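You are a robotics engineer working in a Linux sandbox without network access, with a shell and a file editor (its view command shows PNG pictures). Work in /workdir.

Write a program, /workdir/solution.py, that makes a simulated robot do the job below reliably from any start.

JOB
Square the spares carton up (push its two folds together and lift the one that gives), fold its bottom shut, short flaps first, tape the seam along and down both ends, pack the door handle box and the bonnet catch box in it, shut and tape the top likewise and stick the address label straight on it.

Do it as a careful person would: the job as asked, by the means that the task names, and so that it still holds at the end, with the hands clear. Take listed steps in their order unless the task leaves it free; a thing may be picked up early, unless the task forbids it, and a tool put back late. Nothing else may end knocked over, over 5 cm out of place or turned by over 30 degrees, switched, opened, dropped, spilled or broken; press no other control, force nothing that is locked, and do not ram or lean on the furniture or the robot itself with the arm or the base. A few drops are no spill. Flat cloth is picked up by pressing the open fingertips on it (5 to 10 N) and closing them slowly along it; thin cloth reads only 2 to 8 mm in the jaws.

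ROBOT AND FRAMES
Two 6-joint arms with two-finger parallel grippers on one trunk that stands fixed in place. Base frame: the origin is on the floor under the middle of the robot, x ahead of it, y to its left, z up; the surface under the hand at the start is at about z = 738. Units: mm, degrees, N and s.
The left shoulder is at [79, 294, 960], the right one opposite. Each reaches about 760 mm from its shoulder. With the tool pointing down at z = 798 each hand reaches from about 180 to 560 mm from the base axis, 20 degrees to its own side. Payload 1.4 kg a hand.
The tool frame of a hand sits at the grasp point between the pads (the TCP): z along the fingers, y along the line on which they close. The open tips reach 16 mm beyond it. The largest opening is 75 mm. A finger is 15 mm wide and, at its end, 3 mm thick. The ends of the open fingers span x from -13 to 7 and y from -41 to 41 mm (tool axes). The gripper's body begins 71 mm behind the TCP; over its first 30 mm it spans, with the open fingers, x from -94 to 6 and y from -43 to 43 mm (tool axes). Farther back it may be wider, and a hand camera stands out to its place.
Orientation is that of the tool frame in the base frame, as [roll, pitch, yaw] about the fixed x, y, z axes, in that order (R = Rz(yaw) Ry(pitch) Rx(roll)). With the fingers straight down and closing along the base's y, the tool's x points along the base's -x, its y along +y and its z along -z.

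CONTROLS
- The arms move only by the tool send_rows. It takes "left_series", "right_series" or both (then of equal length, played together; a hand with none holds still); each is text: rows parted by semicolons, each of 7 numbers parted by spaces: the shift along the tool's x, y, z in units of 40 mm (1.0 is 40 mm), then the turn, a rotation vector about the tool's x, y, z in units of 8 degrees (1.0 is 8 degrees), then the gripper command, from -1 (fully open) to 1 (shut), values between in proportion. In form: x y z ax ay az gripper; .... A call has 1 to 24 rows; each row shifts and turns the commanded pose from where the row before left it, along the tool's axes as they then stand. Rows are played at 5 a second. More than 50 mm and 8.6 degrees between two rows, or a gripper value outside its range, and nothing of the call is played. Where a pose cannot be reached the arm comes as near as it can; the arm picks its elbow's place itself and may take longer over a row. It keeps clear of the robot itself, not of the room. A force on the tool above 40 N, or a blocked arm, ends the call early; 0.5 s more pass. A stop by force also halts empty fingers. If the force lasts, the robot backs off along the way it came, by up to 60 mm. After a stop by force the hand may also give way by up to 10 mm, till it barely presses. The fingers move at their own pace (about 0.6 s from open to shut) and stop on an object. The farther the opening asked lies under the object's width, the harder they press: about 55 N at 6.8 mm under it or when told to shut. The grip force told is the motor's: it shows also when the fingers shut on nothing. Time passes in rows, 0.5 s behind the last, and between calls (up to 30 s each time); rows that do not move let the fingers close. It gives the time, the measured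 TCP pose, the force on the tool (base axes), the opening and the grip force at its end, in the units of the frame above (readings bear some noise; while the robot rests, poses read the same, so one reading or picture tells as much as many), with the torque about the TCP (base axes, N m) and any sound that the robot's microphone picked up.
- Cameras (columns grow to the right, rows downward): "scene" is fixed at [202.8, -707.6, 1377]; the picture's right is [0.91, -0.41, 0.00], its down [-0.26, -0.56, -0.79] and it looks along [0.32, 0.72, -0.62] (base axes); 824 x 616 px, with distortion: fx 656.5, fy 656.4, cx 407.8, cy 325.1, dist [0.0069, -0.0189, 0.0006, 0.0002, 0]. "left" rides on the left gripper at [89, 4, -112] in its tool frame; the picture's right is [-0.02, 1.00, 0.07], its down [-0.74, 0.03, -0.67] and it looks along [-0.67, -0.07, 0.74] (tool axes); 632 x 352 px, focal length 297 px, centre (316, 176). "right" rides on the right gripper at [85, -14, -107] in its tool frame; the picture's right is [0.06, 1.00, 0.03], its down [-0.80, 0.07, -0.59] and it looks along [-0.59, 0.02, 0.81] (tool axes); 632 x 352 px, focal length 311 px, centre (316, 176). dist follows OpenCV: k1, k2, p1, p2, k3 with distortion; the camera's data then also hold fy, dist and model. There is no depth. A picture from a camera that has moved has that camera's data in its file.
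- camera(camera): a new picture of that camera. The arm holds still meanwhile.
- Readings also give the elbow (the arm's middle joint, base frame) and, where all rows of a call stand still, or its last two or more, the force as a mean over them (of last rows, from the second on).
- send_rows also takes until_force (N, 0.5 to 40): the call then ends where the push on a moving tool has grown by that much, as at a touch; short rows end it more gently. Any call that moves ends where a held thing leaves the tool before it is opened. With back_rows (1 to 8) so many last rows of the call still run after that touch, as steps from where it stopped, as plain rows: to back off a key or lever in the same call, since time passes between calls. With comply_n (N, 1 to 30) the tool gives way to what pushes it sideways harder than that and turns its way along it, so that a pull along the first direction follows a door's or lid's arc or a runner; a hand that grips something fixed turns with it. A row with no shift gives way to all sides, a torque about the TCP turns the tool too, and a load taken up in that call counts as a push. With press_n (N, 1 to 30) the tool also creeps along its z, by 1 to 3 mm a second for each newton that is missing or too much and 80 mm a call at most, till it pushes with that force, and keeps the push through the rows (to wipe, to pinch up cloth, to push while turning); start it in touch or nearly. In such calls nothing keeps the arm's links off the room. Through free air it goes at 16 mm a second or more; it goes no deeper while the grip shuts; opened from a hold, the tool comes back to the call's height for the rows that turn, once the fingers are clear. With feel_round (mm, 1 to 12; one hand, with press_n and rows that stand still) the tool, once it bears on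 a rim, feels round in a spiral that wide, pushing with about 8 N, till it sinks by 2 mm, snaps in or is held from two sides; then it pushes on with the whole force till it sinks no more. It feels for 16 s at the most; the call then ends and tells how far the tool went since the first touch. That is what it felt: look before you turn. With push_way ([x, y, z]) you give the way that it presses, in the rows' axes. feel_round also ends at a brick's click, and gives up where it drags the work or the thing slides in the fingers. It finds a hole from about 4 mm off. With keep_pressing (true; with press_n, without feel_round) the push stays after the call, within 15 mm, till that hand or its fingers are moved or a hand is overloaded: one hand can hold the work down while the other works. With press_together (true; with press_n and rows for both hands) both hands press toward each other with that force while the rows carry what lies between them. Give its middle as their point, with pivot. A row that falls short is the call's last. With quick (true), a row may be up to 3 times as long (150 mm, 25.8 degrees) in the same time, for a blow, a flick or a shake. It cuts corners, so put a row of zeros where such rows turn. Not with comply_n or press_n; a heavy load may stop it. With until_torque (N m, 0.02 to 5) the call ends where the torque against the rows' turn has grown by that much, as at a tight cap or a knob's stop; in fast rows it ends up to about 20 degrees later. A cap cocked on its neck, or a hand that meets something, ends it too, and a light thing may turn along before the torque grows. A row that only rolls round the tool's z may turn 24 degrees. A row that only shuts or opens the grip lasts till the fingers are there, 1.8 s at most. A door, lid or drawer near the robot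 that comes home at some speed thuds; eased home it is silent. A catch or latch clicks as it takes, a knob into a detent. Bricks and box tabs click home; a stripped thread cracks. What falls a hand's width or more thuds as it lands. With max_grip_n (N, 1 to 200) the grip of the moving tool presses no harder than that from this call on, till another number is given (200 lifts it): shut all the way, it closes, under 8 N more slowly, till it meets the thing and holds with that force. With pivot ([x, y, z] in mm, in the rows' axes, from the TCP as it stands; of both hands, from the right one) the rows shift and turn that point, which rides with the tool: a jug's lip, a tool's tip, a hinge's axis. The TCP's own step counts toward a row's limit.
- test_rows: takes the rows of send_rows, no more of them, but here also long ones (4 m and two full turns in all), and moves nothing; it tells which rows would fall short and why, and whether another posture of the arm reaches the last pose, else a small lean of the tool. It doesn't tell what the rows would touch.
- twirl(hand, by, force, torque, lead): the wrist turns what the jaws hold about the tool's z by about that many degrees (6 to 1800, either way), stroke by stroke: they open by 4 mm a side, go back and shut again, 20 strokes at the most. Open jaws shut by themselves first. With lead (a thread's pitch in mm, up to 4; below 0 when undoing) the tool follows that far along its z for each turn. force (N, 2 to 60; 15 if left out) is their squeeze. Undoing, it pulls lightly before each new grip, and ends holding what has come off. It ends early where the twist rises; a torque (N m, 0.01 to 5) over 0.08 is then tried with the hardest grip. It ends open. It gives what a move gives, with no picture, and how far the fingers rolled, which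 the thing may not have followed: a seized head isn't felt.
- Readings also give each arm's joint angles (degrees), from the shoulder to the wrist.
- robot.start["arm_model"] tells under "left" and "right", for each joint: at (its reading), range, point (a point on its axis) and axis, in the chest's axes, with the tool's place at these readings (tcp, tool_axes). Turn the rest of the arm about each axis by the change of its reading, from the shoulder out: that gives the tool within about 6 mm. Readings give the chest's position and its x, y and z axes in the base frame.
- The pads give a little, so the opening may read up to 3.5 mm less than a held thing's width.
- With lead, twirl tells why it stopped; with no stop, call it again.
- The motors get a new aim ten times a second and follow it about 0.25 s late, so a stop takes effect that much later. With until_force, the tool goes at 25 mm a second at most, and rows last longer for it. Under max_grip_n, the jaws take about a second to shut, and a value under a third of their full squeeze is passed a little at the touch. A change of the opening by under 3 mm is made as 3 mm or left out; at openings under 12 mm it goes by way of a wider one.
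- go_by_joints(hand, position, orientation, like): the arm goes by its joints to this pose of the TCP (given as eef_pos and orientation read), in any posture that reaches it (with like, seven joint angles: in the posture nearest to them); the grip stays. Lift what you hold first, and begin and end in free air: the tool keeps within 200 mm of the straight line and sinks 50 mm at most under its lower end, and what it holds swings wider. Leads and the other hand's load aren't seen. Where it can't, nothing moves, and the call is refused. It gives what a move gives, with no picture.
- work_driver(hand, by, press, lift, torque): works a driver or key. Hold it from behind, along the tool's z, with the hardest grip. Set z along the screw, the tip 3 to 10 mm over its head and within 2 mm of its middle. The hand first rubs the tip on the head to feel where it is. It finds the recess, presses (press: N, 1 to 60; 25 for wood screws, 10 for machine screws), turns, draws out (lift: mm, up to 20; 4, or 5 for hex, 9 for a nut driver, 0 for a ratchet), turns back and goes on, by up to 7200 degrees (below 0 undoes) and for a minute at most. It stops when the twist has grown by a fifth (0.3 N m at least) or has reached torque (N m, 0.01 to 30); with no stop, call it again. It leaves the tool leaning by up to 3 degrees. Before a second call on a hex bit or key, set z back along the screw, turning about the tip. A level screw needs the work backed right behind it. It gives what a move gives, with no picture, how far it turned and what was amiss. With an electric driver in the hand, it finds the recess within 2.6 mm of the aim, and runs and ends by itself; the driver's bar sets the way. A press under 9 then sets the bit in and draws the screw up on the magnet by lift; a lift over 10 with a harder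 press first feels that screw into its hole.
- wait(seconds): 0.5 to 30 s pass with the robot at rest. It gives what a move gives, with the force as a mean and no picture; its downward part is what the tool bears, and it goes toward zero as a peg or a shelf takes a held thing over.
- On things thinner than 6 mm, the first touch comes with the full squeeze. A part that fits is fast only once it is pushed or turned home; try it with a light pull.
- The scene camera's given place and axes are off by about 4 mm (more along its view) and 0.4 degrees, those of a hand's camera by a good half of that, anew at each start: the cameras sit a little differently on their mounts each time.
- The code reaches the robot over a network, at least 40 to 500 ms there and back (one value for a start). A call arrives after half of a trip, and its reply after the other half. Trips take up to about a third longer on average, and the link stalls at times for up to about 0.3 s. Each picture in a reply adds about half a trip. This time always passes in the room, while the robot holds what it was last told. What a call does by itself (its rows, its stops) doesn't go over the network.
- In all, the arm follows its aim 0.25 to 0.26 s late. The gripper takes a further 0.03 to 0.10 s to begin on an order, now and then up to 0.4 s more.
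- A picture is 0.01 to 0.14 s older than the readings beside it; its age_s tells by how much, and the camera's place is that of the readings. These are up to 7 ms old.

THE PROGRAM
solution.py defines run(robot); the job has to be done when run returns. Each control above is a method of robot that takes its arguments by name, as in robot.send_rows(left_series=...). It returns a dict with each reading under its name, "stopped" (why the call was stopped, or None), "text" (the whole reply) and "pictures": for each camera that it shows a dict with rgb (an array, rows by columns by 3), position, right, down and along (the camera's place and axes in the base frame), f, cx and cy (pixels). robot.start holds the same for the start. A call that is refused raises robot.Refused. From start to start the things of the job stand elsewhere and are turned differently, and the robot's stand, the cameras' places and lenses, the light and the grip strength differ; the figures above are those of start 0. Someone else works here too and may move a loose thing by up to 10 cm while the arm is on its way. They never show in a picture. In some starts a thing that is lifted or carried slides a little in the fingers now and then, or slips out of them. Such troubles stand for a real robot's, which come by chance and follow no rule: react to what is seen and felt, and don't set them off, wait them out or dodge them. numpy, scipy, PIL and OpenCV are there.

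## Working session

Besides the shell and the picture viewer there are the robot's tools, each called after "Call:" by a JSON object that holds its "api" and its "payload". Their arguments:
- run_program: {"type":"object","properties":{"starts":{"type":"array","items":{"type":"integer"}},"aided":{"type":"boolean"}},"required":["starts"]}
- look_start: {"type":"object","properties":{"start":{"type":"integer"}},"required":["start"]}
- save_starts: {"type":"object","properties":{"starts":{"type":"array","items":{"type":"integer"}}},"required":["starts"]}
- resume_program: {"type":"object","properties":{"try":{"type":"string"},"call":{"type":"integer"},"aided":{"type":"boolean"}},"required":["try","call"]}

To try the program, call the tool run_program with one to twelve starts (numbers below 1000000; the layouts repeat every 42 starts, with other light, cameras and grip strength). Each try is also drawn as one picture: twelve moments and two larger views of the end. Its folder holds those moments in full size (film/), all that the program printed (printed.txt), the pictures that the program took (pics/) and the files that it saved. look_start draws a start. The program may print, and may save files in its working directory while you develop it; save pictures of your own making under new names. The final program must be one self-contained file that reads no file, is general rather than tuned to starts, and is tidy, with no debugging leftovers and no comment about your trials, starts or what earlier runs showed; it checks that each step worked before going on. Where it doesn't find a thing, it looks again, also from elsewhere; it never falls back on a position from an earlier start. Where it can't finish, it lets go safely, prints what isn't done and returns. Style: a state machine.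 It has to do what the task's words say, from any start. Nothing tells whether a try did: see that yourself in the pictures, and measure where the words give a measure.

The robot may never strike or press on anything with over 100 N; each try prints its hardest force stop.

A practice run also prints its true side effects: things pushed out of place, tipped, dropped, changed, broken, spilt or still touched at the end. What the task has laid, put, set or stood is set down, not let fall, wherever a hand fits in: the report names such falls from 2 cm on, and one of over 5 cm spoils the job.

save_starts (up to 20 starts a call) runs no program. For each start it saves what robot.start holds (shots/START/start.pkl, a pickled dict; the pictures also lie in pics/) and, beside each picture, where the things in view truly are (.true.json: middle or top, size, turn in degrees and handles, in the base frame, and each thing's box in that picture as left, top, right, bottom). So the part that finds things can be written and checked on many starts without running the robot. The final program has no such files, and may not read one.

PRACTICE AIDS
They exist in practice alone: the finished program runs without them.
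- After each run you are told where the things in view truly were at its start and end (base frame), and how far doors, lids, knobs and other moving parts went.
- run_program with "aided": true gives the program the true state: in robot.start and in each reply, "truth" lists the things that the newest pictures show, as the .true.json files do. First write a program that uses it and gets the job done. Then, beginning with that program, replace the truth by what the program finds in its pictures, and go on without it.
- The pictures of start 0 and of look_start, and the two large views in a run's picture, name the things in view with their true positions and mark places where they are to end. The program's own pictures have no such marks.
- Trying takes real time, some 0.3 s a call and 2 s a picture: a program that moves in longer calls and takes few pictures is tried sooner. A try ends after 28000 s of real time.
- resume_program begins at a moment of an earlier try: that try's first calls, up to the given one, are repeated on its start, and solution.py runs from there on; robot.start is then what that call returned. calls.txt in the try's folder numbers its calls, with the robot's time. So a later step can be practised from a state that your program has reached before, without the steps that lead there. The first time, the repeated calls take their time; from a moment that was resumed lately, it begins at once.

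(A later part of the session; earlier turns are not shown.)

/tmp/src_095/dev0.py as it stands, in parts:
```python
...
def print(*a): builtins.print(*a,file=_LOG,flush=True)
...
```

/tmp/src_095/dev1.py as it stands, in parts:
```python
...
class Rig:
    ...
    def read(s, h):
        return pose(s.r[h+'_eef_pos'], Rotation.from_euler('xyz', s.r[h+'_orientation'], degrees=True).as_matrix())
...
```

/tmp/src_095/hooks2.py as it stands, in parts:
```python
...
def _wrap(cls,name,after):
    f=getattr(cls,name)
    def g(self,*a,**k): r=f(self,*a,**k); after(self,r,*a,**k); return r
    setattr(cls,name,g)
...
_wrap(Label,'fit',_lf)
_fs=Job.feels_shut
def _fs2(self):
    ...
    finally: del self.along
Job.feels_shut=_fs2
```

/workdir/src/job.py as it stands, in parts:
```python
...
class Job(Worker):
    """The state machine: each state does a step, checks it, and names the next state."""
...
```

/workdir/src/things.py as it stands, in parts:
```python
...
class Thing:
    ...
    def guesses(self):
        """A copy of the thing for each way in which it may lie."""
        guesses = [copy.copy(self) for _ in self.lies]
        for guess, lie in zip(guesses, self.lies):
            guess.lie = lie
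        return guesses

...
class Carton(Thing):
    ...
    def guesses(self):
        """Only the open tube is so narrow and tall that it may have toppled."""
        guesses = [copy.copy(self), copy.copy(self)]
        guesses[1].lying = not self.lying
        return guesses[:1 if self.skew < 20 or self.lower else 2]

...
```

```bash
cd /workdir && python3 - <<'EOF'
s=open('/workdir/src/hooks2.py').read()
a=s.index('_fs=Job.feels_shut'); b=s.index('Job.feels_shut=_fs2')+len('Job.feels_shut=_fs2')
s=s[:a]+"_wrap(Job,'feel_top',lambda j,r,h:print('  felt %d -> %.0f'%(h,r)))"+s[b:]
open('/workdir/src/hooks2.py','w').write(s)
EOF
python3 mk.py final && python3 tools/lint.py | tail -2 | cut -c1-200; python3 mk.py m=20 && python3 -c "import solution" && rm -rf /tmp/src_096 && cp -r src /tmp/src_096
```

```text
unused in clamping_cost {'hand'}
lines>110: 21 prints: ['print(f"{state}: {trouble}")', 'print("Not done: " + "; ".join(undone) if undone else "The carton is packed, taped and labelled.")'] []
```

Call:
{"api": "run_program", "payload": {"starts": [390,380,382,384,386,391,393,394,395,396,398,402], "aided": true}}

```text
start 390: the program ran to its end; ended at 2121 s after 1058 calls; force stops 0; side effects: none; picture: runs/096_start390/film.png
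truly, at the start (base frame, mm): spares carton middle [335.0, -171.0, 744.0], turned -123.0 degrees; door handle box middle [697.0, 36.0, 762.0], turned -107.0 degrees; spares carton inside top [298.0, -147.0, 821.0], turned -123.0 degrees; bonnet catch box middle [459.0, 1.0, 763.0], turned 107.0 degrees; address label middle [679.0, -119.0, 818.0], turned -146.0 degrees; spares carton left top flap middle [423.0, -193.0, 751.0], turned to 0.0 degrees (shut 90.0, open 0.0); spares carton front top flap middle [410.0, -220.0, 744.0], turned to 0.0 degrees (shut 90.0, open 0.0); spares carton left wall middle [352.0, -146.0, 751.0], turned to 2.0 degrees (shut 90.0, open 0.0); spares carton back top flap middle [327.0, -345.0, 753.0], turned to 0.0 degrees (shut 90.0, open 0.0); spares carton back wall middle [253.0, -296.0, 753.0], turned to 178.0 degrees (shut 90.0, open 0.0); spares carton left bottom flap middle [281.0, -99.0, 751.0], turned to 0.0 degrees (shut 90.0, open 0.0); spares carton front bottom flap middle [261.0, -122.0, 744.0], turned to 0.0 degrees (shut 90.0, open 0.0); spares carton back bottom flap middle [179.0, -247.0, 753.0], turned to 0.0 degrees (shut 90.0, open 0.0); blue tape gun middle [188.0, -523.0, 771.0], turned -12.0 degrees; label feeder middle [693.0, -141.0, 780.0], turned -146.0 degrees; leaflet middle [692.0, -471.0, 875.0], turned -142.0 degrees
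truly, at the end (base frame, mm): spares carton middle [471.0, -47.0, 795.0], turned -45.0 degrees; address label middle [441.0, -82.0, 848.0], turned -133.0 degrees; spares carton back top flap middle [395.0, -134.0, 845.0], turned to 90.2 degrees (shut 90.0, open 0.0); spares carton back wall middle [368.0, -161.0, 795.0], turned to 92.5 degrees (shut 90.0, open 0.0); blue tape gun middle [176.0, -520.0, 771.0], turned -10.0 degrees; spares carton right top flap middle [467.0, -153.0, 842.0], turned to 89.9 degrees (shut 90.0, open 0.0); spares carton left top flap middle [372.0, -55.0, 842.0], turned to 89.9 degrees (shut 90.0, open 0.0); spares carton left wall middle [343.0, -29.0, 795.0], turned to 87.5 degrees (shut 90.0, open 0.0); spares carton front top flap middle [444.0, -74.0, 846.0], turned to 89.7 degrees (shut 90.0, open 0.0); spares carton right wall middle [496.0, -179.0, 795.0], turned to 87.5 degrees (shut 90.0, open 0.0)
truly, parts that move: spares carton left top flap turns from 90 (shut) to 0 (open) degrees: 0 at the start, -15.8 to 134.2 on the way, 89.9 at the end; spares carton front top flap turns from 90 (shut) to 0 (open) degrees: 0 at the start, -19.4 to 90.3 on the way, 89.7 at the end; spares carton left wall turns from 90 (shut) to 0 (open) degrees: 2 at the start, 2 to 135 on the way, 87.5 at the end; spares carton back top flap turns from 90 (shut) to 0 (open) degrees: 0 at the start, -8.4 to 90.3 on the way, 90.2 at the end; spares carton back wall turns from 90 (shut) to 0 (open) degrees: 178 at the start, 45 to 178 on the way, 92.5 at the end; spares carton left bottom flap turns from 90 (shut) to 0 (open) degrees: 0 at the start, -15.8 to 148.6 on the way, 89.7 at the end; spares carton front bottom flap turns from 90 (shut) to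 0 (open) degrees: 0 at the start, -15 to 90.3 on the way, 90 at the end; spares carton back bottom flap turns from 90 (shut) to 0 (open) degrees: 0 at the start, -17.9 to 90.3 on the way, 90 at the end

start 380: the program ran to its end; ended at 2049 s after 1072 calls; force stops 0; side effects: none; picture: runs/096_start380/film.png
truly, at the start (base frame, mm): door handle box middle [420.0, 116.0, 763.0], turned -123.0 degrees; spares carton inside top [448.0, -109.0, 824.0], turned -116.0 degrees; bonnet catch box middle [358.0, 243.0, 764.0], turned -147.0 degrees; address label middle [522.0, 197.0, 820.0], turned -101.0 degrees; spares carton front bottom flap middle [408.0, -90.0, 747.0], turned to 0.0 degrees (shut 90.0, open 0.0); spares carton left bottom flap middle [425.0, -65.0, 753.0], turned to 0.0 degrees (shut 90.0, open 0.0); spares carton back bottom flap middle [342.0, -225.0, 756.0], turned to 0.0 degrees (shut 90.0, open 0.0); spares carton right bottom flap middle [333.0, -254.0, 750.0], turned to -0.0 degrees (shut 90.0, open 0.0); spares carton left wall middle [501.0, -102.0, 753.0], turned to 2.0 degrees (shut 90.0, open 0.0); spares carton back wall middle [422.0, -264.0, 756.0], turned to 178.0 degrees (shut 90.0, open 0.0); spares carton right wall middle [409.0, -291.0, 750.0], turned to 2.0 degrees (shut 90.0, open 0.0); spares carton left top flap middle [577.0, -139.0, 753.0], turned to 0.0 degrees (shut 90.0, open 0.0); spares carton front top flap middle [568.0, -168.0, 747.0], turned to 0.0 degrees (shut 90.0, open 0.0); label feeder middle [548.0, 192.0, 783.0], turned -101.0 degrees; spares carton back top flap middle [502.0, -303.0, 756.0], turned to 0.0 degrees (shut 90.0, open 0.0); spares carton right top flap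 middle [485.0, -328.0, 750.0], turned to -0.0 degrees (shut 90.0, open 0.0)
truly, at the end (base frame, mm): spares carton middle [461.0, -40.0, 798.0], turned -44.0 degrees; address label middle [435.0, -72.0, 851.0], turned -133.0 degrees; spares carton back top flap middle [385.0, -127.0, 848.0], turned to 90.2 degrees (shut 90.0, open 0.0); spares carton back wall middle [358.0, -154.0, 798.0], turned to 92.3 degrees (shut 90.0, open 0.0); spares carton right top flap middle [458.0, -146.0, 844.0], turned to 90.0 degrees (shut 90.0, open 0.0); spares carton left top flap middle [361.0, -48.0, 844.0], turned to 90.5 degrees (shut 90.0, open 0.0); spares carton left wall middle [333.0, -22.0, 798.0], turned to 87.7 degrees (shut 90.0, open 0.0); spares carton front top flap middle [434.0, -67.0, 848.0], turned to 90.3 degrees (shut 90.0, open 0.0); spares carton right wall middle [486.0, -172.0, 798.0], turned to 87.7 degrees (shut 90.0, open 0.0)
truly, parts that move: spares carton front bottom flap turns from 90 (shut) to 0 (open) degrees: 0 at the start, -14.7 to 90.3 on the way, 90 at the end; spares carton left bottom flap turns from 90 (shut) to 0 (open) degrees: 0 at the start, -14.9 to 150 on the way, 89.7 at the end; spares carton back bottom flap turns from 90 (shut) to 0 (open) degrees: 0 at the start, -16.1 to 90.3 on the way, 90 at the end; spares carton right bottom flap turns from 90 (shut) to 0 (open) degrees: -0 at the start, -0 to 144.1 on the way, 89.7 at the end; spares carton left wall turns from 90 (shut) to 0 (open) degrees: 2 at the start, 2 to 135 on the way, 87.7 at the end; spares carton back wall turns from 90 (shut) to 0 (open) degrees: 178 at the start, 45 to 178 on the way, 92.3 at the end; spares carton right wall turns from 90 (shut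) to 0 (open) degrees: 2 at the start, 2 to 135 on the way, 87.7 at the end; spares carton left top flap turns from 90 (shut) to 0 (open) degrees: 0 at the start, -14.8 to 150.2 on the way, 90.5 at the end

start 382: the program ran to its end; ended at 2646 s after 1144 calls; force stops 0; side effects: none; picture: runs/096_start382/film.png
truly, at the start (base frame, mm): spares carton middle [392.0, -265.0, 735.0], turned -12.0 degrees; door handle box middle [471.0, -19.0, 752.0], turned -176.0 degrees; spares carton inside top [383.0, -308.0, 812.0], turned -12.0 degrees; bonnet catch box middle [599.0, 89.0, 753.0], turned -165.0 degrees; address label middle [611.0, -66.0, 809.0], turned -96.0 degrees; spares carton left wall middle [363.0, -258.0, 742.0], turned to 2.0 degrees (shut 90.0, open 0.0); spares carton left top flap middle [381.0, -175.0, 742.0], turned to 0.0 degrees (shut 90.0, open 0.0); spares carton left bottom flap middle [344.0, -341.0, 742.0], turned to 0.0 degrees (shut 90.0, open 0.0); spares carton front top flap middle [411.0, -178.0, 735.0], turned to 0.0 degrees (shut 90.0, open 0.0); spares carton front bottom flap middle [373.0, -351.0, 735.0], turned to 0.0 degrees (shut 90.0, open 0.0); spares carton back wall middle [539.0, -297.0, 744.0], turned to 178.0 degrees (shut 90.0, open 0.0); spares carton back top flap middle [558.0, -210.0, 744.0], turned to 0.0 degrees (shut 90.0, open 0.0); spares carton back bottom flap middle [519.0, -384.0, 744.0], turned to 0.0 degrees (shut 90.0, open 0.0); spares carton right bottom flap middle [550.0, -387.0, 738.0], turned to -0.0 degrees (shut 90.0, open 0.0); label feeder middle [637.0, -68.0, 771.0], turned -96.0 degrees; blue tape gun middle [438.0, -623.0, 762.0], turned 24.0 degrees
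truly, at the end (base frame, mm): spares carton middle [431.0, -137.0, 786.0], turned -41.0 degrees; address label middle [408.0, -166.0, 839.0], turned -132.0 degrees; spares carton back top flap middle [359.0, -227.0, 836.0], turned to 90.2 degrees (shut 90.0, open 0.0); spares carton left top flap middle [332.0, -150.0, 833.0], turned to 89.9 degrees (shut 90.0, open 0.0); spares carton back wall middle [334.0, -256.0, 786.0], turned to 92.5 degrees (shut 90.0, open 0.0); spares carton right top flap middle [433.0, -243.0, 833.0], turned to 89.9 degrees (shut 90.0, open 0.0); spares carton front top flap middle [405.0, -165.0, 836.0], turned to 90.0 degrees (shut 90.0, open 0.0); spares carton left wall middle [302.0, -126.0, 786.0], turned to 87.5 degrees (shut 90.0, open 0.0); spares carton right wall middle [462.0, -267.0, 786.0], turned to 87.5 degrees (shut 90.0, open 0.0)
truly, parts that move: spares carton left wall turns from 90 (shut) to 0 (open) degrees: 2 at the start, 2 to 135 on the way, 87.5 at the end; spares carton left top flap turns from 90 (shut) to 0 (open) degrees: 0 at the start, -16.5 to 148.7 on the way, 89.9 at the end; spares carton left bottom flap turns from 90 (shut) to 0 (open) degrees: 0 at the start, -16.1 to 148.5 on the way, 89.7 at the end; spares carton front top flap turns from 90 (shut) to 0 (open) degrees: 0 at the start, -19.8 to 90.3 on the way, 90 at the end; spares carton front bottom flap turns from 90 (shut) to 0 (open) degrees: 0 at the start, -12.2 to 90.3 on the way, 90 at the end; spares carton back wall turns from 90 (shut) to 0 (open) degrees: 178 at the start, 45 to 178 on the way, 92.5 at the end; spares carton back top flap turns from 90 (shut) to 0 (open) degrees: 0 at the start, -7.3 to 90.4 on the way, 90.2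 at the end; spares carton back bottom flap turns from 90 (shut) to 0 (open) degrees: 0 at the start, -17.3 to 90.3 on the way, 90 at the end

start 384: the program ran to its end; ended at 2186 s after 1178 calls; force stops 0; side effects: none; picture: runs/096_start384/film.png
truly, at the start (base frame, mm): spares carton middle [500.0, -169.0, 738.0], turned -117.0 degrees; door handle box middle [485.0, 40.0, 755.0], turned 103.0 degrees; spares carton inside top [461.0, -149.0, 815.0], turned -117.0 degrees; bonnet catch box middle [436.0, 181.0, 756.0], turned -165.0 degrees; address label middle [593.0, 119.0, 812.0], turned -71.0 degrees; spares carton back bottom flap middle [353.0, -262.0, 747.0], turned to 0.0 degrees (shut 90.0, open 0.0); spares carton front bottom flap middle [421.0, -128.0, 738.0], turned to 0.0 degrees (shut 90.0, open 0.0); spares carton left bottom flap middle [438.0, -103.0, 745.0], turned to 0.0 degrees (shut 90.0, open 0.0); spares carton right bottom flap middle [342.0, -290.0, 741.0], turned to -0.0 degrees (shut 90.0, open 0.0); spares carton back wall middle [432.0, -302.0, 747.0], turned to 178.0 degrees (shut 90.0, open 0.0); spares carton left wall middle [514.0, -142.0, 745.0], turned to 2.0 degrees (shut 90.0, open 0.0); spares carton right wall middle [418.0, -329.0, 741.0], turned to 2.0 degrees (shut 90.0, open 0.0); spares carton back top flap middle [511.0, -343.0, 747.0], turned to 0.0 degrees (shut 90.0, open 0.0); spares carton front top flap middle [579.0, -210.0, 738.0], turned to 0.0 degrees (shut 90.0, open 0.0); spares carton left top flap middle [590.0, -181.0, 745.0], turned to 0.0 degrees (shut 90.0, open 0.0); spares carton right top flap middle [493.0, -368.0, 741.0], turned to -0.0 degrees (shut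 90.0, open 0.0)
truly, at the end (base frame, mm): spares carton middle [518.0, -69.0, 789.0], turned -59.0 degrees; address label middle [488.0, -92.0, 841.0], turned -151.0 degrees; spares carton back top flap middle [423.0, -135.0, 839.0], turned to 90.2 degrees (shut 90.0, open 0.0); spares carton back wall middle [391.0, -155.0, 789.0], turned to 92.6 degrees (shut 90.0, open 0.0); spares carton right top flap middle [489.0, -172.0, 836.0], turned to 89.9 degrees (shut 90.0, open 0.0); spares carton left top flap middle [420.0, -53.0, 836.0], turned to 89.9 degrees (shut 90.0, open 0.0); spares carton front top flap middle [486.0, -89.0, 839.0], turned to 90.2 degrees (shut 90.0, open 0.0); spares carton right wall middle [510.0, -203.0, 789.0], turned to 87.4 degrees (shut 90.0, open 0.0); spares carton left wall middle [399.0, -21.0, 789.0], turned to 87.4 degrees (shut 90.0, open 0.0)
truly, parts that move: spares carton back bottom flap turns from 90 (shut) to 0 (open) degrees: 0 at the start, -17.7 to 90.3 on the way, 90 at the end; spares carton front bottom flap turns from 90 (shut) to 0 (open) degrees: 0 at the start, -13.4 to 90.3 on the way, 90 at the end; spares carton left bottom flap turns from 90 (shut) to 0 (open) degrees: 0 at the start, -15.2 to 149.1 on the way, 89.7 at the end; spares carton right bottom flap turns from 90 (shut) to 0 (open) degrees: -0 at the start, -0 to 144.7 on the way, 89.7 at the end; spares carton back wall turns from 90 (shut) to 0 (open) degrees: 178 at the start, 45 to 178 on the way, 92.6 at the end; spares carton left wall turns from 90 (shut) to 0 (open) degrees: 2 at the start, 2 to 135 on the way, 87.4 at the end; spares carton right wall turns from 90 (shut) to 0 (open) degrees: 2 at the start, 2 to 135 on the way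, 87.4 at the end; spares carton back top flap turns from 90 (shut) to 0 (open) degrees: 0 at the start, -6.4 to 90.3 on the way, 90.2 at the end

start 386: the program ran to its end; ended at 1917 s after 957 calls; force stops 0; side effects: none; picture: runs/096_start386/film.png
truly, at the start (base frame, mm): spares carton middle [382.0, -57.0, 733.0], turned -81.0 degrees; door handle box middle [348.0, 180.0, 748.0], turned 104.0 degrees; spares carton inside top [338.0, -64.0, 809.0], turned -81.0 degrees; bonnet catch box middle [240.0, 270.0, 749.0], turned -123.0 degrees; address label middle [522.0, 176.0, 806.0], turned -69.0 degrees; spares carton left bottom flap middle [293.0, -41.0, 739.0], turned to 0.0 degrees (shut 90.0, open 0.0); spares carton front bottom flap middle [294.0, -71.0, 733.0], turned to 0.0 degrees (shut 90.0, open 0.0); spares carton left wall middle [377.0, -27.0, 739.0], turned to 2.0 degrees (shut 90.0, open 0.0); label feeder middle [546.0, 185.0, 768.0], turned -69.0 degrees; spares carton back bottom flap middle [317.0, -219.0, 742.0], turned to 0.0 degrees (shut 90.0, open 0.0); spares carton back wall middle [405.0, -205.0, 742.0], turned to 178.0 degrees (shut 90.0, open 0.0); spares carton left top flap middle [461.0, -14.0, 739.0], turned to 0.0 degrees (shut 90.0, open 0.0); spares carton right bottom flap middle [326.0, -248.0, 735.0], turned to -0.0 degrees (shut 90.0, open 0.0); spares carton front top flap middle [469.0, -43.0, 733.0], turned to 0.0 degrees (shut 90.0, open 0.0); spares carton right wall middle [410.0, -235.0, 735.0], turned to 2.0 degrees (shut 90.0, open 0.0); spares carton back top flap middle [493.0, -191.0, 742.0], turned to 0.0 degrees (shut 90.0, open 0.0)
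truly, at the end (base frame, mm): spares carton middle [479.0, -35.0, 783.0], turned -44.0 degrees; address label middle [453.0, -63.0, 836.0], turned -134.0 degrees; spares carton back top flap middle [403.0, -122.0, 834.0], turned to 90.2 degrees (shut 90.0, open 0.0); spares carton back wall middle [377.0, -149.0, 783.0], turned to 92.5 degrees (shut 90.0, open 0.0); spares carton right top flap middle [476.0, -141.0, 830.0], turned to 89.9 degrees (shut 90.0, open 0.0); spares carton left top flap middle [380.0, -43.0, 830.0], turned to 90.4 degrees (shut 90.0, open 0.0); spares carton left wall middle [351.0, -17.0, 783.0], turned to 87.5 degrees (shut 90.0, open 0.0); spares carton front top flap middle [453.0, -62.0, 834.0], turned to 89.9 degrees (shut 90.0, open 0.0); spares carton right wall middle [504.0, -166.0, 783.0], turned to 87.5 degrees (shut 90.0, open 0.0); spares carton back bottom flap middle [403.0, -122.0, 733.0], turned to 90.0 degrees (shut 90.0, open 0.0); blue tape gun middle [496.0, -429.0, 760.0], turned -30.0 degrees
truly, parts that move: spares carton left bottom flap turns from 90 (shut) to 0 (open) degrees: 0 at the start, -15.1 to 149 on the way, 89.7 at the end; spares carton front bottom flap turns from 90 (shut) to 0 (open) degrees: 0 at the start, -16.5 to 90.3 on the way, 90 at the end; spares carton left wall turns from 90 (shut) to 0 (open) degrees: 2 at the start, 2 to 135 on the way, 87.5 at the end; spares carton back bottom flap turns from 90 (shut) to 0 (open) degrees: 0 at the start, -19.9 to 90.3 on the way, 90 at the end; spares carton back wall turns from 90 (shut) to 0 (open) degrees: 178 at the start, 45 to 178 on the way, 92.5 at the end; spares carton left top flap turns from 90 (shut) to 0 (open) degrees: 0 at the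 start, -15.3 to 149.8 on the way, 90.4 at the end; spares carton right bottom flap turns from 90 (shut) to 0 (open) degrees: -0 at the start, -0.5 to 144.2 on the way, 89.7 at the end; spares carton front top flap turns from 90 (shut) to 0 (open) degrees: 0 at the start, -20.2 to 90.3 on the way, 89.9 at the end

start 391: the program ran to its end; ended at 1836 s after 956 calls; force stops 0; side effects: none; picture: runs/096_start391/film.png
truly, at the start (base frame, mm): spares carton middle [394.0, -155.0, 740.0], turned -100.0 degrees; door handle box middle [347.0, 103.0, 755.0], turned -130.0 degrees; spares carton inside top [350.0, -148.0, 817.0], turned -100.0 degrees; bonnet catch box middle [358.0, 258.0, 756.0], turned 29.0 degrees; address label middle [545.0, 205.0, 814.0], turned -101.0 degrees; spares carton left bottom flap middle [316.0, -111.0, 747.0], turned to 0.0 degrees (shut 90.0, open 0.0); spares carton front bottom flap middle [307.0, -140.0, 740.0], turned to 0.0 degrees (shut 90.0, open 0.0); spares carton left wall middle [399.0, -126.0, 747.0], turned to 2.0 degrees (shut 90.0, open 0.0); spares carton back bottom flap middle [281.0, -288.0, 749.0], turned to 0.0 degrees (shut 90.0, open 0.0); spares carton back wall middle [368.0, -303.0, 749.0], turned to 178.0 degrees (shut 90.0, open 0.0); spares carton left top flap middle [483.0, -140.0, 747.0], turned to 0.0 degrees (shut 90.0, open 0.0); spares carton front top flap middle [482.0, -171.0, 740.0], turned to 0.0 degrees (shut 90.0, open 0.0); spares carton right bottom flap middle [280.0, -318.0, 743.0], turned to -0.0 degrees (shut 90.0, open 0.0); label feeder middle [571.0, 199.0, 776.0], turned -101.0 degrees; spares carton right wall middle [363.0, -333.0, 743.0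], turned to 2.0 degrees (shut 90.0, open 0.0); spares carton back top flap middle [456.0, -318.0, 749.0], turned to 0.0 degrees (shut 90.0, open 0.0)
truly, at the end (base frame, mm): spares carton middle [473.0, -49.0, 791.0], turned -46.0 degrees; address label middle [442.0, -77.0, 844.0], turned -135.0 degrees; spares carton back top flap middle [395.0, -134.0, 841.0], turned to 90.2 degrees (shut 90.0, open 0.0); spares carton back wall middle [367.0, -161.0, 791.0], turned to 92.5 degrees (shut 90.0, open 0.0); spares carton right top flap middle [467.0, -155.0, 838.0], turned to 89.9 degrees (shut 90.0, open 0.0); spares carton left top flap middle [373.0, -54.0, 838.0], turned to 89.9 degrees (shut 90.0, open 0.0); spares carton left wall middle [346.0, -28.0, 791.0], turned to 87.5 degrees (shut 90.0, open 0.0); spares carton front top flap middle [446.0, -76.0, 841.0], turned to 90.2 degrees (shut 90.0, open 0.0); spares carton right wall middle [494.0, -182.0, 791.0], turned to 87.5 degrees (shut 90.0, open 0.0)
truly, parts that move: spares carton left bottom flap turns from 90 (shut) to 0 (open) degrees: 0 at the start, -15.5 to 148.7 on the way, 89.7 at the end; spares carton front bottom flap turns from 90 (shut) to 0 (open) degrees: 0 at the start, -14.7 to 90.3 on the way, 90 at the end; spares carton left wall turns from 90 (shut) to 0 (open) degrees: 2 at the start, 2 to 135 on the way, 87.5 at the end; spares carton back bottom flap turns from 90 (shut) to 0 (open) degrees: 0 at the start, -17.6 to 90.3 on the way, 90 at the end; spares carton back wall turns from 90 (shut) to 0 (open) degrees: 178 at the start, 45 to 178 on the way, 92.5 at the end; spares carton left top flap turns from 90 (shut) to 0 (open) degrees: 0 at the start, -15 to 149.1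 on the way, 89.9 at the end; spares carton front top flap turns from 90 (shut) to 0 (open) degrees: 0 at the start, -1.5 to 90.3 on the way, 90.2 at the end; spares carton right bottom flap turns from 90 (shut) to 0 (open) degrees: -0 at the start, -0.1 to 144.5 on the way, 89.7 at the end

start 393: the program ran to its end; ended at 2391 s after 1248 calls; force stops 0; side effects: none; picture: runs/096_start393/film.png
truly, at the start (base frame, mm): spares carton middle [352.0, -222.0, 740.0], turned -49.0 degrees; door handle box middle [286.0, 11.0, 756.0], turned 59.0 degrees; spares carton inside top [318.0, -252.0, 817.0], turned -49.0 degrees; bonnet catch box middle [400.0, 125.0, 757.0], turned -49.0 degrees; address label middle [547.0, 11.0, 814.0], turned -60.0 degrees; spares carton left bottom flap middle [268.0, -256.0, 747.0], turned to 0.0 degrees (shut 90.0, open 0.0); spares carton front bottom flap middle [285.0, -281.0, 740.0], turned to 0.0 degrees (shut 90.0, open 0.0); spares carton left wall middle [332.0, -200.0, 747.0], turned to 2.0 degrees (shut 90.0, open 0.0); spares carton back bottom flap middle [383.0, -394.0, 749.0], turned to 0.0 degrees (shut 90.0, open 0.0); spares carton left top flap middle [396.0, -144.0, 747.0], turned to 0.0 degrees (shut 90.0, open 0.0); spares carton back wall middle [450.0, -335.0, 749.0], turned to 178.0 degrees (shut 90.0, open 0.0); spares carton front top flap middle [419.0, -164.0, 740.0], turned to 0.0 degrees (shut 90.0, open 0.0); spares carton back top flap middle [517.0, -277.0, 749.0], turned to 0.0 degrees (shut 90.0, open 0.0); label feeder middle [570.0, 24.0, 776.0], turned -60.0 degrees; blue tape gun middle [474.0, -549.0, 768.0], turned 40.0 degrees
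truly, at the end (base frame, mm): spares carton middle [510.0, -188.0, 791.0], turned -58.0 degrees; address label middle [480.0, -212.0, 844.0], turned -149.0 degrees; spares carton back top flap middle [416.0, -254.0, 842.0], turned to 90.2 degrees (shut 90.0, open 0.0); spares carton back wall middle [384.0, -274.0, 791.0], turned to 92.5 degrees (shut 90.0, open 0.0); spares carton left top flap middle [412.0, -172.0, 838.0], turned to 90.1 degrees (shut 90.0, open 0.0); spares carton right top flap middle [482.0, -290.0, 838.0], turned to 90.0 degrees (shut 90.0, open 0.0); spares carton front top flap middle [478.0, -208.0, 841.0], turned to 90.3 degrees (shut 90.0, open 0.0); spares carton left wall middle [390.0, -140.0, 791.0], turned to 87.5 degrees (shut 90.0, open 0.0); spares carton right wall middle [504.0, -322.0, 791.0], turned to 87.5 degrees (shut 90.0, open 0.0)
truly, parts that move: spares carton left bottom flap turns from 90 (shut) to 0 (open) degrees: 0 at the start, -15.3 to 149.3 on the way, 89.7 at the end; spares carton front bottom flap turns from 90 (shut) to 0 (open) degrees: 0 at the start, -16.3 to 90.3 on the way, 90 at the end; spares carton left wall turns from 90 (shut) to 0 (open) degrees: 2 at the start, 2 to 135 on the way, 87.5 at the end; spares carton back bottom flap turns from 90 (shut) to 0 (open) degrees: 0 at the start, -19.9 to 90.3 on the way, 90 at the end; spares carton left top flap turns from 90 (shut) to 0 (open) degrees: 0 at the start, -15.4 to 149.7 on the way, 90.1 at the end; spares carton back wall turns from 90 (shut) to 0 (open) degrees: 178 at the start, 45 to 178 on the way, 92.5 at the end; spares carton front top flap turns from 90 (shut) to 0 (open) degrees: 0 at the start, -18.3 to 90.3 on the way, 90.3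 at the end; spares carton back top flap turns from 90 (shut) to 0 (open) degrees: 0 at the start, -10.1 to 90.3 on the way, 90.2 at the end

start 394: the program ran to its end; ended at 2125 s after 983 calls; force stops 0; side effects: none; picture: runs/096_start394/film.png
truly, at the start (base frame, mm): spares carton middle [453.0, -25.0, 739.0], turned -117.0 degrees; door handle box middle [454.0, 204.0, 756.0], turned 168.0 degrees; spares carton inside top [413.0, -5.0, 816.0], turned -117.0 degrees; bonnet catch box middle [611.0, -99.0, 757.0], turned -92.0 degrees; address label middle [631.0, 85.0, 813.0], turned -97.0 degrees; spares carton back bottom flap middle [306.0, -119.0, 749.0], turned to 0.0 degrees (shut 90.0, open 0.0); spares carton right bottom flap middle [296.0, -148.0, 742.0], turned to -0.0 degrees (shut 90.0, open 0.0); spares carton back wall middle [386.0, -159.0, 749.0], turned to 178.0 degrees (shut 90.0, open 0.0); spares carton right wall middle [372.0, -186.0, 742.0], turned to 2.0 degrees (shut 90.0, open 0.0); spares carton left bottom flap middle [391.0, 40.0, 746.0], turned to 0.0 degrees (shut 90.0, open 0.0); spares carton front bottom flap middle [374.0, 15.0, 739.0], turned to 0.0 degrees (shut 90.0, open 0.0); spares carton left wall middle [466.0, 2.0, 746.0], turned to 2.0 degrees (shut 90.0, open 0.0); spares carton back top flap middle [465.0, -199.0, 749.0], turned to 0.0 degrees (shut 90.0, open 0.0); spares carton right top flap middle [448.0, -224.0, 742.0], turned to -0.0 degrees (shut 90.0, open 0.0); spares carton front top flap middle [532.0, -65.0, 739.0], turned to 0.0 degrees (shut 90.0, open 0.0); spares carton left top flap middle [542.0, -36.0, 746.0], turned to 0.0 degrees (shut 90.0, open 0.0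)
truly, at the end (base frame, mm): spares carton middle [463.0, -47.0, 790.0], turned -45.0 degrees; address label middle [436.0, -77.0, 843.0], turned -135.0 degrees; spares carton back top flap middle [387.0, -134.0, 841.0], turned to 90.2 degrees (shut 90.0, open 0.0); spares carton back wall middle [360.0, -161.0, 790.0], turned to 92.5 degrees (shut 90.0, open 0.0); spares carton right top flap middle [459.0, -154.0, 837.0], turned to 89.9 degrees (shut 90.0, open 0.0); spares carton left top flap middle [364.0, -55.0, 837.0], turned to 89.9 degrees (shut 90.0, open 0.0); blue tape gun middle [421.0, -412.0, 767.0], turned -9.0 degrees; spares carton front top flap middle [436.0, -74.0, 841.0], turned to 89.9 degrees (shut 90.0, open 0.0); spares carton left wall middle [335.0, -29.0, 790.0], turned to 87.5 degrees (shut 90.0, open 0.0); spares carton right wall middle [487.0, -179.0, 790.0], turned to 87.5 degrees (shut 90.0, open 0.0)
truly, parts that move: spares carton back bottom flap turns from 90 (shut) to 0 (open) degrees: 0 at the start, -15.6 to 90.3 on the way, 90 at the end; spares carton right bottom flap turns from 90 (shut) to 0 (open) degrees: -0 at the start, -0.5 to 143.7 on the way, 89.7 at the end; spares carton back wall turns from 90 (shut) to 0 (open) degrees: 178 at the start, 45 to 178 on the way, 92.5 at the end; spares carton right wall turns from 90 (shut) to 0 (open) degrees: 2 at the start, 2 to 135 on the way, 87.5 at the end; spares carton left bottom flap turns from 90 (shut) to 0 (open) degrees: 0 at the start, -15.4 to 148.6 on the way, 89.7 at the end; spares carton front bottom flap turns from 90 (shut) to 0 (open) degrees: 0 at the start, -7.7 to 90.3 on the way, 90 at the end; spares carton left wall turns from 90 (shut) to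 0 (open) degrees: 2 at the start, 2 to 135 on the way, 87.5 at the end; spares carton back top flap turns from 90 (shut) to 0 (open) degrees: 0 at the start, -8.7 to 90.3 on the way, 90.2 at the end

start 395: the program ran to its end; ended at 2305 s after 1207 calls; force stops 0; side effects: none; picture: runs/096_start395/film.png
truly, at the start (base frame, mm): spares carton middle [470.0, -43.0, 745.0], turned -116.0 degrees; door handle box middle [338.0, 203.0, 760.0], turned 61.0 degrees; spares carton inside top [430.0, -23.0, 822.0], turned -116.0 degrees; bonnet catch box middle [497.0, 345.0, 761.0], turned 86.0 degrees; address label middle [573.0, 209.0, 818.0], turned -85.0 degrees; spares carton back bottom flap middle [325.0, -138.0, 754.0], turned to 0.0 degrees (shut 90.0, open 0.0); spares carton right bottom flap middle [315.0, -167.0, 748.0], turned to -0.0 degrees (shut 90.0, open 0.0); spares carton front bottom flap middle [390.0, -4.0, 745.0], turned to 0.0 degrees (shut 90.0, open 0.0); spares carton back wall middle [404.0, -177.0, 754.0], turned to 178.0 degrees (shut 90.0, open 0.0); spares carton left bottom flap middle [407.0, 22.0, 752.0], turned to 0.0 degrees (shut 90.0, open 0.0); spares carton right wall middle [391.0, -205.0, 748.0], turned to 2.0 degrees (shut 90.0, open 0.0); spares carton left wall middle [483.0, -16.0, 752.0], turned to 2.0 degrees (shut 90.0, open 0.0); spares carton back top flap middle [484.0, -216.0, 754.0], turned to 0.0 degrees (shut 90.0, open 0.0); spares carton right top flap middle [468.0, -242.0, 748.0], turned to -0.0 degrees (shut 90.0, open 0.0); spares carton front top flap middle [550.0, -82.0, 745.0], turned to 0.0 degrees (shut 90.0, open 0.0); spares carton left top flap middle [560.0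, -53.0, 752.0], turned to 0.0 degrees (shut 90.0, open 0.0)
truly, at the end (base frame, mm): spares carton middle [471.0, -47.0, 796.0], turned -45.0 degrees; address label middle [444.0, -80.0, 849.0], turned -135.0 degrees; spares carton back top flap middle [393.0, -132.0, 846.0], turned to 90.2 degrees (shut 90.0, open 0.0); spares carton back wall middle [366.0, -159.0, 796.0], turned to 92.0 degrees (shut 90.0, open 0.0); spares carton right top flap middle [466.0, -153.0, 843.0], turned to 89.9 degrees (shut 90.0, open 0.0); spares carton left top flap middle [371.0, -53.0, 843.0], turned to 89.9 degrees (shut 90.0, open 0.0); spares carton left wall middle [343.0, -27.0, 796.0], turned to 88.0 degrees (shut 90.0, open 0.0); spares carton front top flap middle [444.0, -74.0, 846.0], turned to 89.9 degrees (shut 90.0, open 0.0); spares carton right wall middle [494.0, -179.0, 796.0], turned to 88.0 degrees (shut 90.0, open 0.0)
truly, parts that move: spares carton back bottom flap turns from 90 (shut) to 0 (open) degrees: 0 at the start, -18.4 to 90.3 on the way, 90 at the end; spares carton right bottom flap turns from 90 (shut) to 0 (open) degrees: -0 at the start, -0.1 to 144.7 on the way, 89.7 at the end; spares carton front bottom flap turns from 90 (shut) to 0 (open) degrees: 0 at the start, -14.1 to 90.3 on the way, 90 at the end; spares carton back wall turns from 90 (shut) to 0 (open) degrees: 178 at the start, 45 to 178 on the way, 92 at the end; spares carton left bottom flap turns from 90 (shut) to 0 (open) degrees: 0 at the start, -15 to 148.9 on the way, 89.7 at the end; spares carton right wall turns from 90 (shut) to 0 (open) degrees: 2 at the start, 2 to 135 on the way, 88 at the end; spares carton left wall turns from 90 (shut) to 0 (open) degrees: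 2 at the start, 2 to 135 on the way, 88 at the end; spares carton back top flap turns from 90 (shut) to 0 (open) degrees: 0 at the start, -6.5 to 90.3 on the way, 90.2 at the end

start 396: the program ran to its end; ended at 2165 s after 930 calls; force stops 0; side effects: none; picture: runs/096_start396/film.png
truly, at the start (base frame, mm): spares carton middle [526.0, -188.0, 735.0], turned -79.0 degrees; door handle box middle [514.0, 55.0, 751.0], turned 153.0 degrees; spares carton inside top [483.0, -196.0, 812.0], turned -79.0 degrees; bonnet catch box middle [508.0, 160.0, 752.0], turned 130.0 degrees; address label middle [661.0, -8.0, 809.0], turned -60.0 degrees; spares carton left bottom flap middle [437.0, -175.0, 742.0], turned to 0.0 degrees (shut 90.0, open 0.0); spares carton front bottom flap middle [439.0, -205.0, 735.0], turned to 0.0 degrees (shut 90.0, open 0.0); spares carton left wall middle [521.0, -158.0, 742.0], turned to 2.0 degrees (shut 90.0, open 0.0); spares carton back bottom flap middle [469.0, -352.0, 744.0], turned to 0.0 degrees (shut 90.0, open 0.0); spares carton back wall middle [556.0, -335.0, 744.0], turned to 178.0 degrees (shut 90.0, open 0.0); spares carton left top flap middle [604.0, -142.0, 742.0], turned to 0.0 degrees (shut 90.0, open 0.0); spares carton front top flap middle [614.0, -170.0, 735.0], turned to 0.0 degrees (shut 90.0, open 0.0); spares carton back top flap middle [643.0, -317.0, 744.0], turned to 0.0 degrees (shut 90.0, open 0.0); label feeder middle [683.0, 5.0, 771.0], turned -60.0 degrees
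truly, at the end (base frame, mm): spares carton middle [466.0, -160.0, 786.0], turned -38.0 degrees; address label middle [444.0, -192.0, 838.0], turned -127.0 degrees; spares carton back top flap middle [400.0, -255.0, 836.0], turned to 90.2 degrees (shut 90.0, open 0.0); spares carton left top flap middle [368.0, -179.0, 833.0], turned to 89.9 degrees (shut 90.0, open 0.0); spares carton back wall middle [377.0, -285.0, 786.0], turned to 92.5 degrees (shut 90.0, open 0.0); spares carton front top flap middle [443.0, -190.0, 836.0], turned to 90.3 degrees (shut 90.0, open 0.0); spares carton left wall middle [337.0, -157.0, 786.0], turned to 87.5 degrees (shut 90.0, open 0.0); spares carton right top flap middle [475.0, -266.0, 833.0], turned to 89.9 degrees (shut 90.0, open 0.0); spares carton right wall middle [505.0, -288.0, 786.0], turned to 87.5 degrees (shut 90.0, open 0.0)
truly, parts that move: spares carton left bottom flap turns from 90 (shut) to 0 (open) degrees: 0 at the start, -14.7 to 149.9 on the way, 89.7 at the end; spares carton front bottom flap turns from 90 (shut) to 0 (open) degrees: 0 at the start, -15.6 to 90.3 on the way, 90 at the end; spares carton left wall turns from 90 (shut) to 0 (open) degrees: 2 at the start, 2 to 135 on the way, 87.5 at the end; spares carton back bottom flap turns from 90 (shut) to 0 (open) degrees: 0 at the start, -18.7 to 90.3 on the way, 90 at the end; spares carton back wall turns from 90 (shut) to 0 (open) degrees: 178 at the start, 45 to 178 on the way, 92.5 at the end; spares carton left top flap turns from 90 (shut) to 0 (open) degrees: 0 at the start, -15.3 to 136.6 on the way, 89.9 at the end; spares carton front top flap turns from 90 (shut) to 0 (open) degrees: 0 at the start, 0 to 90.3 on the way, 90.3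 at the end; spares carton back top flap turns from 90 (shut) to 0 (open) degrees: 0 at the start, -7.2 to 90.3 on the way, 90.2 at the end

start 398: the program ran to its end; ended at 2061 s after 895 calls; force stops 0; side effects: none; picture: runs/096_start398/film.png
truly, at the start (base frame, mm): spares carton middle [343.0, -64.0, 736.0], turned -91.0 degrees; door handle box middle [284.0, 209.0, 752.0], turned 100.0 degrees; spares carton inside top [299.0, -64.0, 812.0], turned -91.0 degrees; bonnet catch box middle [376.0, 179.0, 753.0], turned -131.0 degrees; address label middle [523.0, 217.0, 809.0], turned -80.0 degrees; spares carton left bottom flap middle [259.0, -33.0, 742.0], turned to 0.0 degrees (shut 90.0, open 0.0); spares carton front bottom flap middle [255.0, -63.0, 736.0], turned to 0.0 degrees (shut 90.0, open 0.0); spares carton left wall middle [344.0, -34.0, 742.0], turned to 2.0 degrees (shut 90.0, open 0.0); spares carton left top flap middle [429.0, -35.0, 742.0], turned to 0.0 degrees (shut 90.0, open 0.0); spares carton back bottom flap middle [253.0, -213.0, 745.0], turned to 0.0 degrees (shut 90.0, open 0.0); spares carton front top flap middle [432.0, -65.0, 736.0], turned to 0.0 degrees (shut 90.0, open 0.0); spares carton back wall middle [342.0, -214.0, 745.0], turned to 178.0 degrees (shut 90.0, open 0.0); spares carton right bottom flap middle [256.0, -243.0, 738.0], turned to -0.0 degrees (shut 90.0, open 0.0); spares carton right wall middle [341.0, -244.0, 738.0], turned to 2.0 degrees (shut 90.0, open 0.0); spares carton back top flap middle [430.0, -215.0, 745.0], turned to 0.0 degrees (shut 90.0, open 0.0); spares carton right top flap middle [426.0, -245.0, 738.0], turned to -0.0 degrees (shut 90.0, open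 0.0)
truly, at the end (base frame, mm): spares carton middle [466.0, -49.0, 786.0], turned -45.0 degrees; address label middle [439.0, -83.0, 839.0], turned -136.0 degrees; spares carton back top flap middle [389.0, -134.0, 837.0], turned to 90.2 degrees (shut 90.0, open 0.0); spares carton back wall middle [362.0, -161.0, 786.0], turned to 92.6 degrees (shut 90.0, open 0.0); spares carton right top flap middle [461.0, -155.0, 833.0], turned to 90.0 degrees (shut 90.0, open 0.0); spares carton left top flap middle [367.0, -55.0, 833.0], turned to 90.0 degrees (shut 90.0, open 0.0); spares carton left wall middle [339.0, -29.0, 786.0], turned to 87.4 degrees (shut 90.0, open 0.0); spares carton front top flap middle [439.0, -76.0, 837.0], turned to 90.3 degrees (shut 90.0, open 0.0); spares carton right wall middle [489.0, -181.0, 786.0], turned to 87.4 degrees (shut 90.0, open 0.0)
truly, parts that move: spares carton left bottom flap turns from 90 (shut) to 0 (open) degrees: 0 at the start, -15.6 to 148.8 on the way, 89.7 at the end; spares carton front bottom flap turns from 90 (shut) to 0 (open) degrees: 0 at the start, -14.2 to 90.3 on the way, 90 at the end; spares carton left wall turns from 90 (shut) to 0 (open) degrees: 2 at the start, 2 to 135 on the way, 87.4 at the end; spares carton left top flap turns from 90 (shut) to 0 (open) degrees: 0 at the start, -15.2 to 137.5 on the way, 90 at the end; spares carton back bottom flap turns from 90 (shut) to 0 (open) degrees: 0 at the start, -20.2 to 90.3 on the way, 90 at the end; spares carton front top flap turns from 90 (shut) to 0 (open) degrees: 0 at the start, 0 to 90.3 on the way, 90.3 at the end; spares carton back wall turns from 90 (shut) to 0 (open) degrees: 178 at the start, 45 to 178 on the way, 92.6 at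 the end; spares carton right bottom flap turns from 90 (shut) to 0 (open) degrees: -0 at the start, -0 to 145 on the way, 89.7 at the end

start 402: the program ran to its end; ended at 1748 s after 789 calls; force stops 0; side effects: none; picture: runs/096_start402/film.png
truly, at the start (base frame, mm): door handle box middle [381.0, 267.0, 754.0], turned 107.0 degrees; spares carton inside top [418.0, -65.0, 815.0], turned -151.0 degrees; bonnet catch box middle [560.0, 260.0, 755.0], turned -30.0 degrees; address label middle [518.0, 147.0, 812.0], turned -94.0 degrees; spares carton back bottom flap middle [265.0, -98.0, 748.0], turned to 0.0 degrees (shut 90.0, open 0.0); spares carton back wall middle [308.0, -176.0, 748.0], turned to 178.0 degrees (shut 90.0, open 0.0); spares carton right bottom flap middle [241.0, -116.0, 741.0], turned to -0.0 degrees (shut 90.0, open 0.0); spares carton right wall middle [282.0, -191.0, 741.0], turned to 2.0 degrees (shut 90.0, open 0.0); spares carton front bottom flap middle [397.0, -26.0, 739.0], turned to 0.0 degrees (shut 90.0, open 0.0); spares carton back top flap middle [351.0, -254.0, 748.0], turned to 0.0 degrees (shut 90.0, open 0.0); spares carton left bottom flap middle [425.0, -15.0, 745.0], turned to 0.0 degrees (shut 90.0, open 0.0); spares carton left wall middle [466.0, -90.0, 745.0], turned to 2.0 degrees (shut 90.0, open 0.0); spares carton right top flap middle [323.0, -265.0, 741.0], turned to -0.0 degrees (shut 90.0, open 0.0); spares carton front top flap middle [482.0, -182.0, 739.0], turned to 0.0 degrees (shut 90.0, open 0.0); spares carton left top flap middle [507.0, -164.0, 745.0], turned to 0.0 degrees (shut 90.0, open 0.0); label feeder middle [544.0, 145.0, 774.0], turned -94.0 degrees
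truly, at the end (base frame, mm): spares carton middle [454.0, -203.0, 789.0], turned -75.0 degrees; door handle box middle [425.0, -229.0, 762.0], turned -77.0 degrees; spares carton inside top [380.0, -223.0, 745.0], turned -75.0 degrees; bonnet catch box middle [516.0, 295.0, 755.0], turned -53.0 degrees; address label middle [518.0, 147.0, 812.0], turned -94.0 degrees; spares carton back top flap middle [308.0, -249.0, 878.0], turned to 0.7 degrees (shut 90.0, open 0.0); spares carton right top flap middle [409.0, -329.0, 874.0], turned to 0.7 degrees (shut 90.0, open 0.0); spares carton back wall middle [308.0, -250.0, 789.0], turned to 92.5 degrees (shut 90.0, open 0.0); spares carton left top flap middle [353.0, -123.0, 874.0], turned to -0.3 degrees (shut 90.0, open 0.0); spares carton front top flap middle [457.0, -202.0, 878.0], turned to -4.0 degrees (shut 90.0, open 0.0); spares carton right wall middle [409.0, -329.0, 789.0], turned to 87.5 degrees (shut 90.0, open 0.0); spares carton back bottom flap middle [344.0, -240.0, 739.0], turned to 90.2 degrees (shut 90.0, open 0.0); spares carton left wall middle [353.0, -123.0, 789.0], turned to 87.5 degrees (shut 90.0, open 0.0); spares carton right bottom flap middle [397.0, -293.0, 743.0], turned to 89.9 degrees (shut 90.0, open 0.0); spares carton left bottom flap middle [364.0, -160.0, 743.0], turned to 89.9 degrees (shut 90.0, open 0.0); spares carton front bottom flap middle [417.0, -213.0, 739.0], turned to 90.2 degrees (shut 90.0, open 0.0)
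truly, parts that move: spares carton back bottom flap turns from 90 (shut) to 0 (open) degrees: 0 at the start, -20.5 to 90.3 on the way, 90.2 at the end; spares carton back wall turns from 90 (shut) to 0 (open) degrees: 178 at the start, 45 to 178 on the way, 92.5 at the end; spares carton right bottom flap turns from 90 (shut) to 0 (open) degrees: -0 at the start, -0 to 144.4 on the way, 89.9 at the end; spares carton right wall turns from 90 (shut) to 0 (open) degrees: 2 at the start, 2 to 135 on the way, 87.5 at the end; spares carton front bottom flap turns from 90 (shut) to 0 (open) degrees: 0 at the start, -14.8 to 90.3 on the way, 90.2 at the end; spares carton back top flap turns from 90 (shut) to 0 (open) degrees: 0 at the start, -0.9 to 0.9 on the way, 0.7 at the end; spares carton left bottom flap turns from 90 (shut) to 0 (open) degrees: 0 at the start, -15.3 to 149.4 on the way, 89.9 at the end; spares carton left wall turns from 90 (shut) to 0 (open) degrees: 2 at the start, 2 to 135 on the way, 87.5 at the end
```

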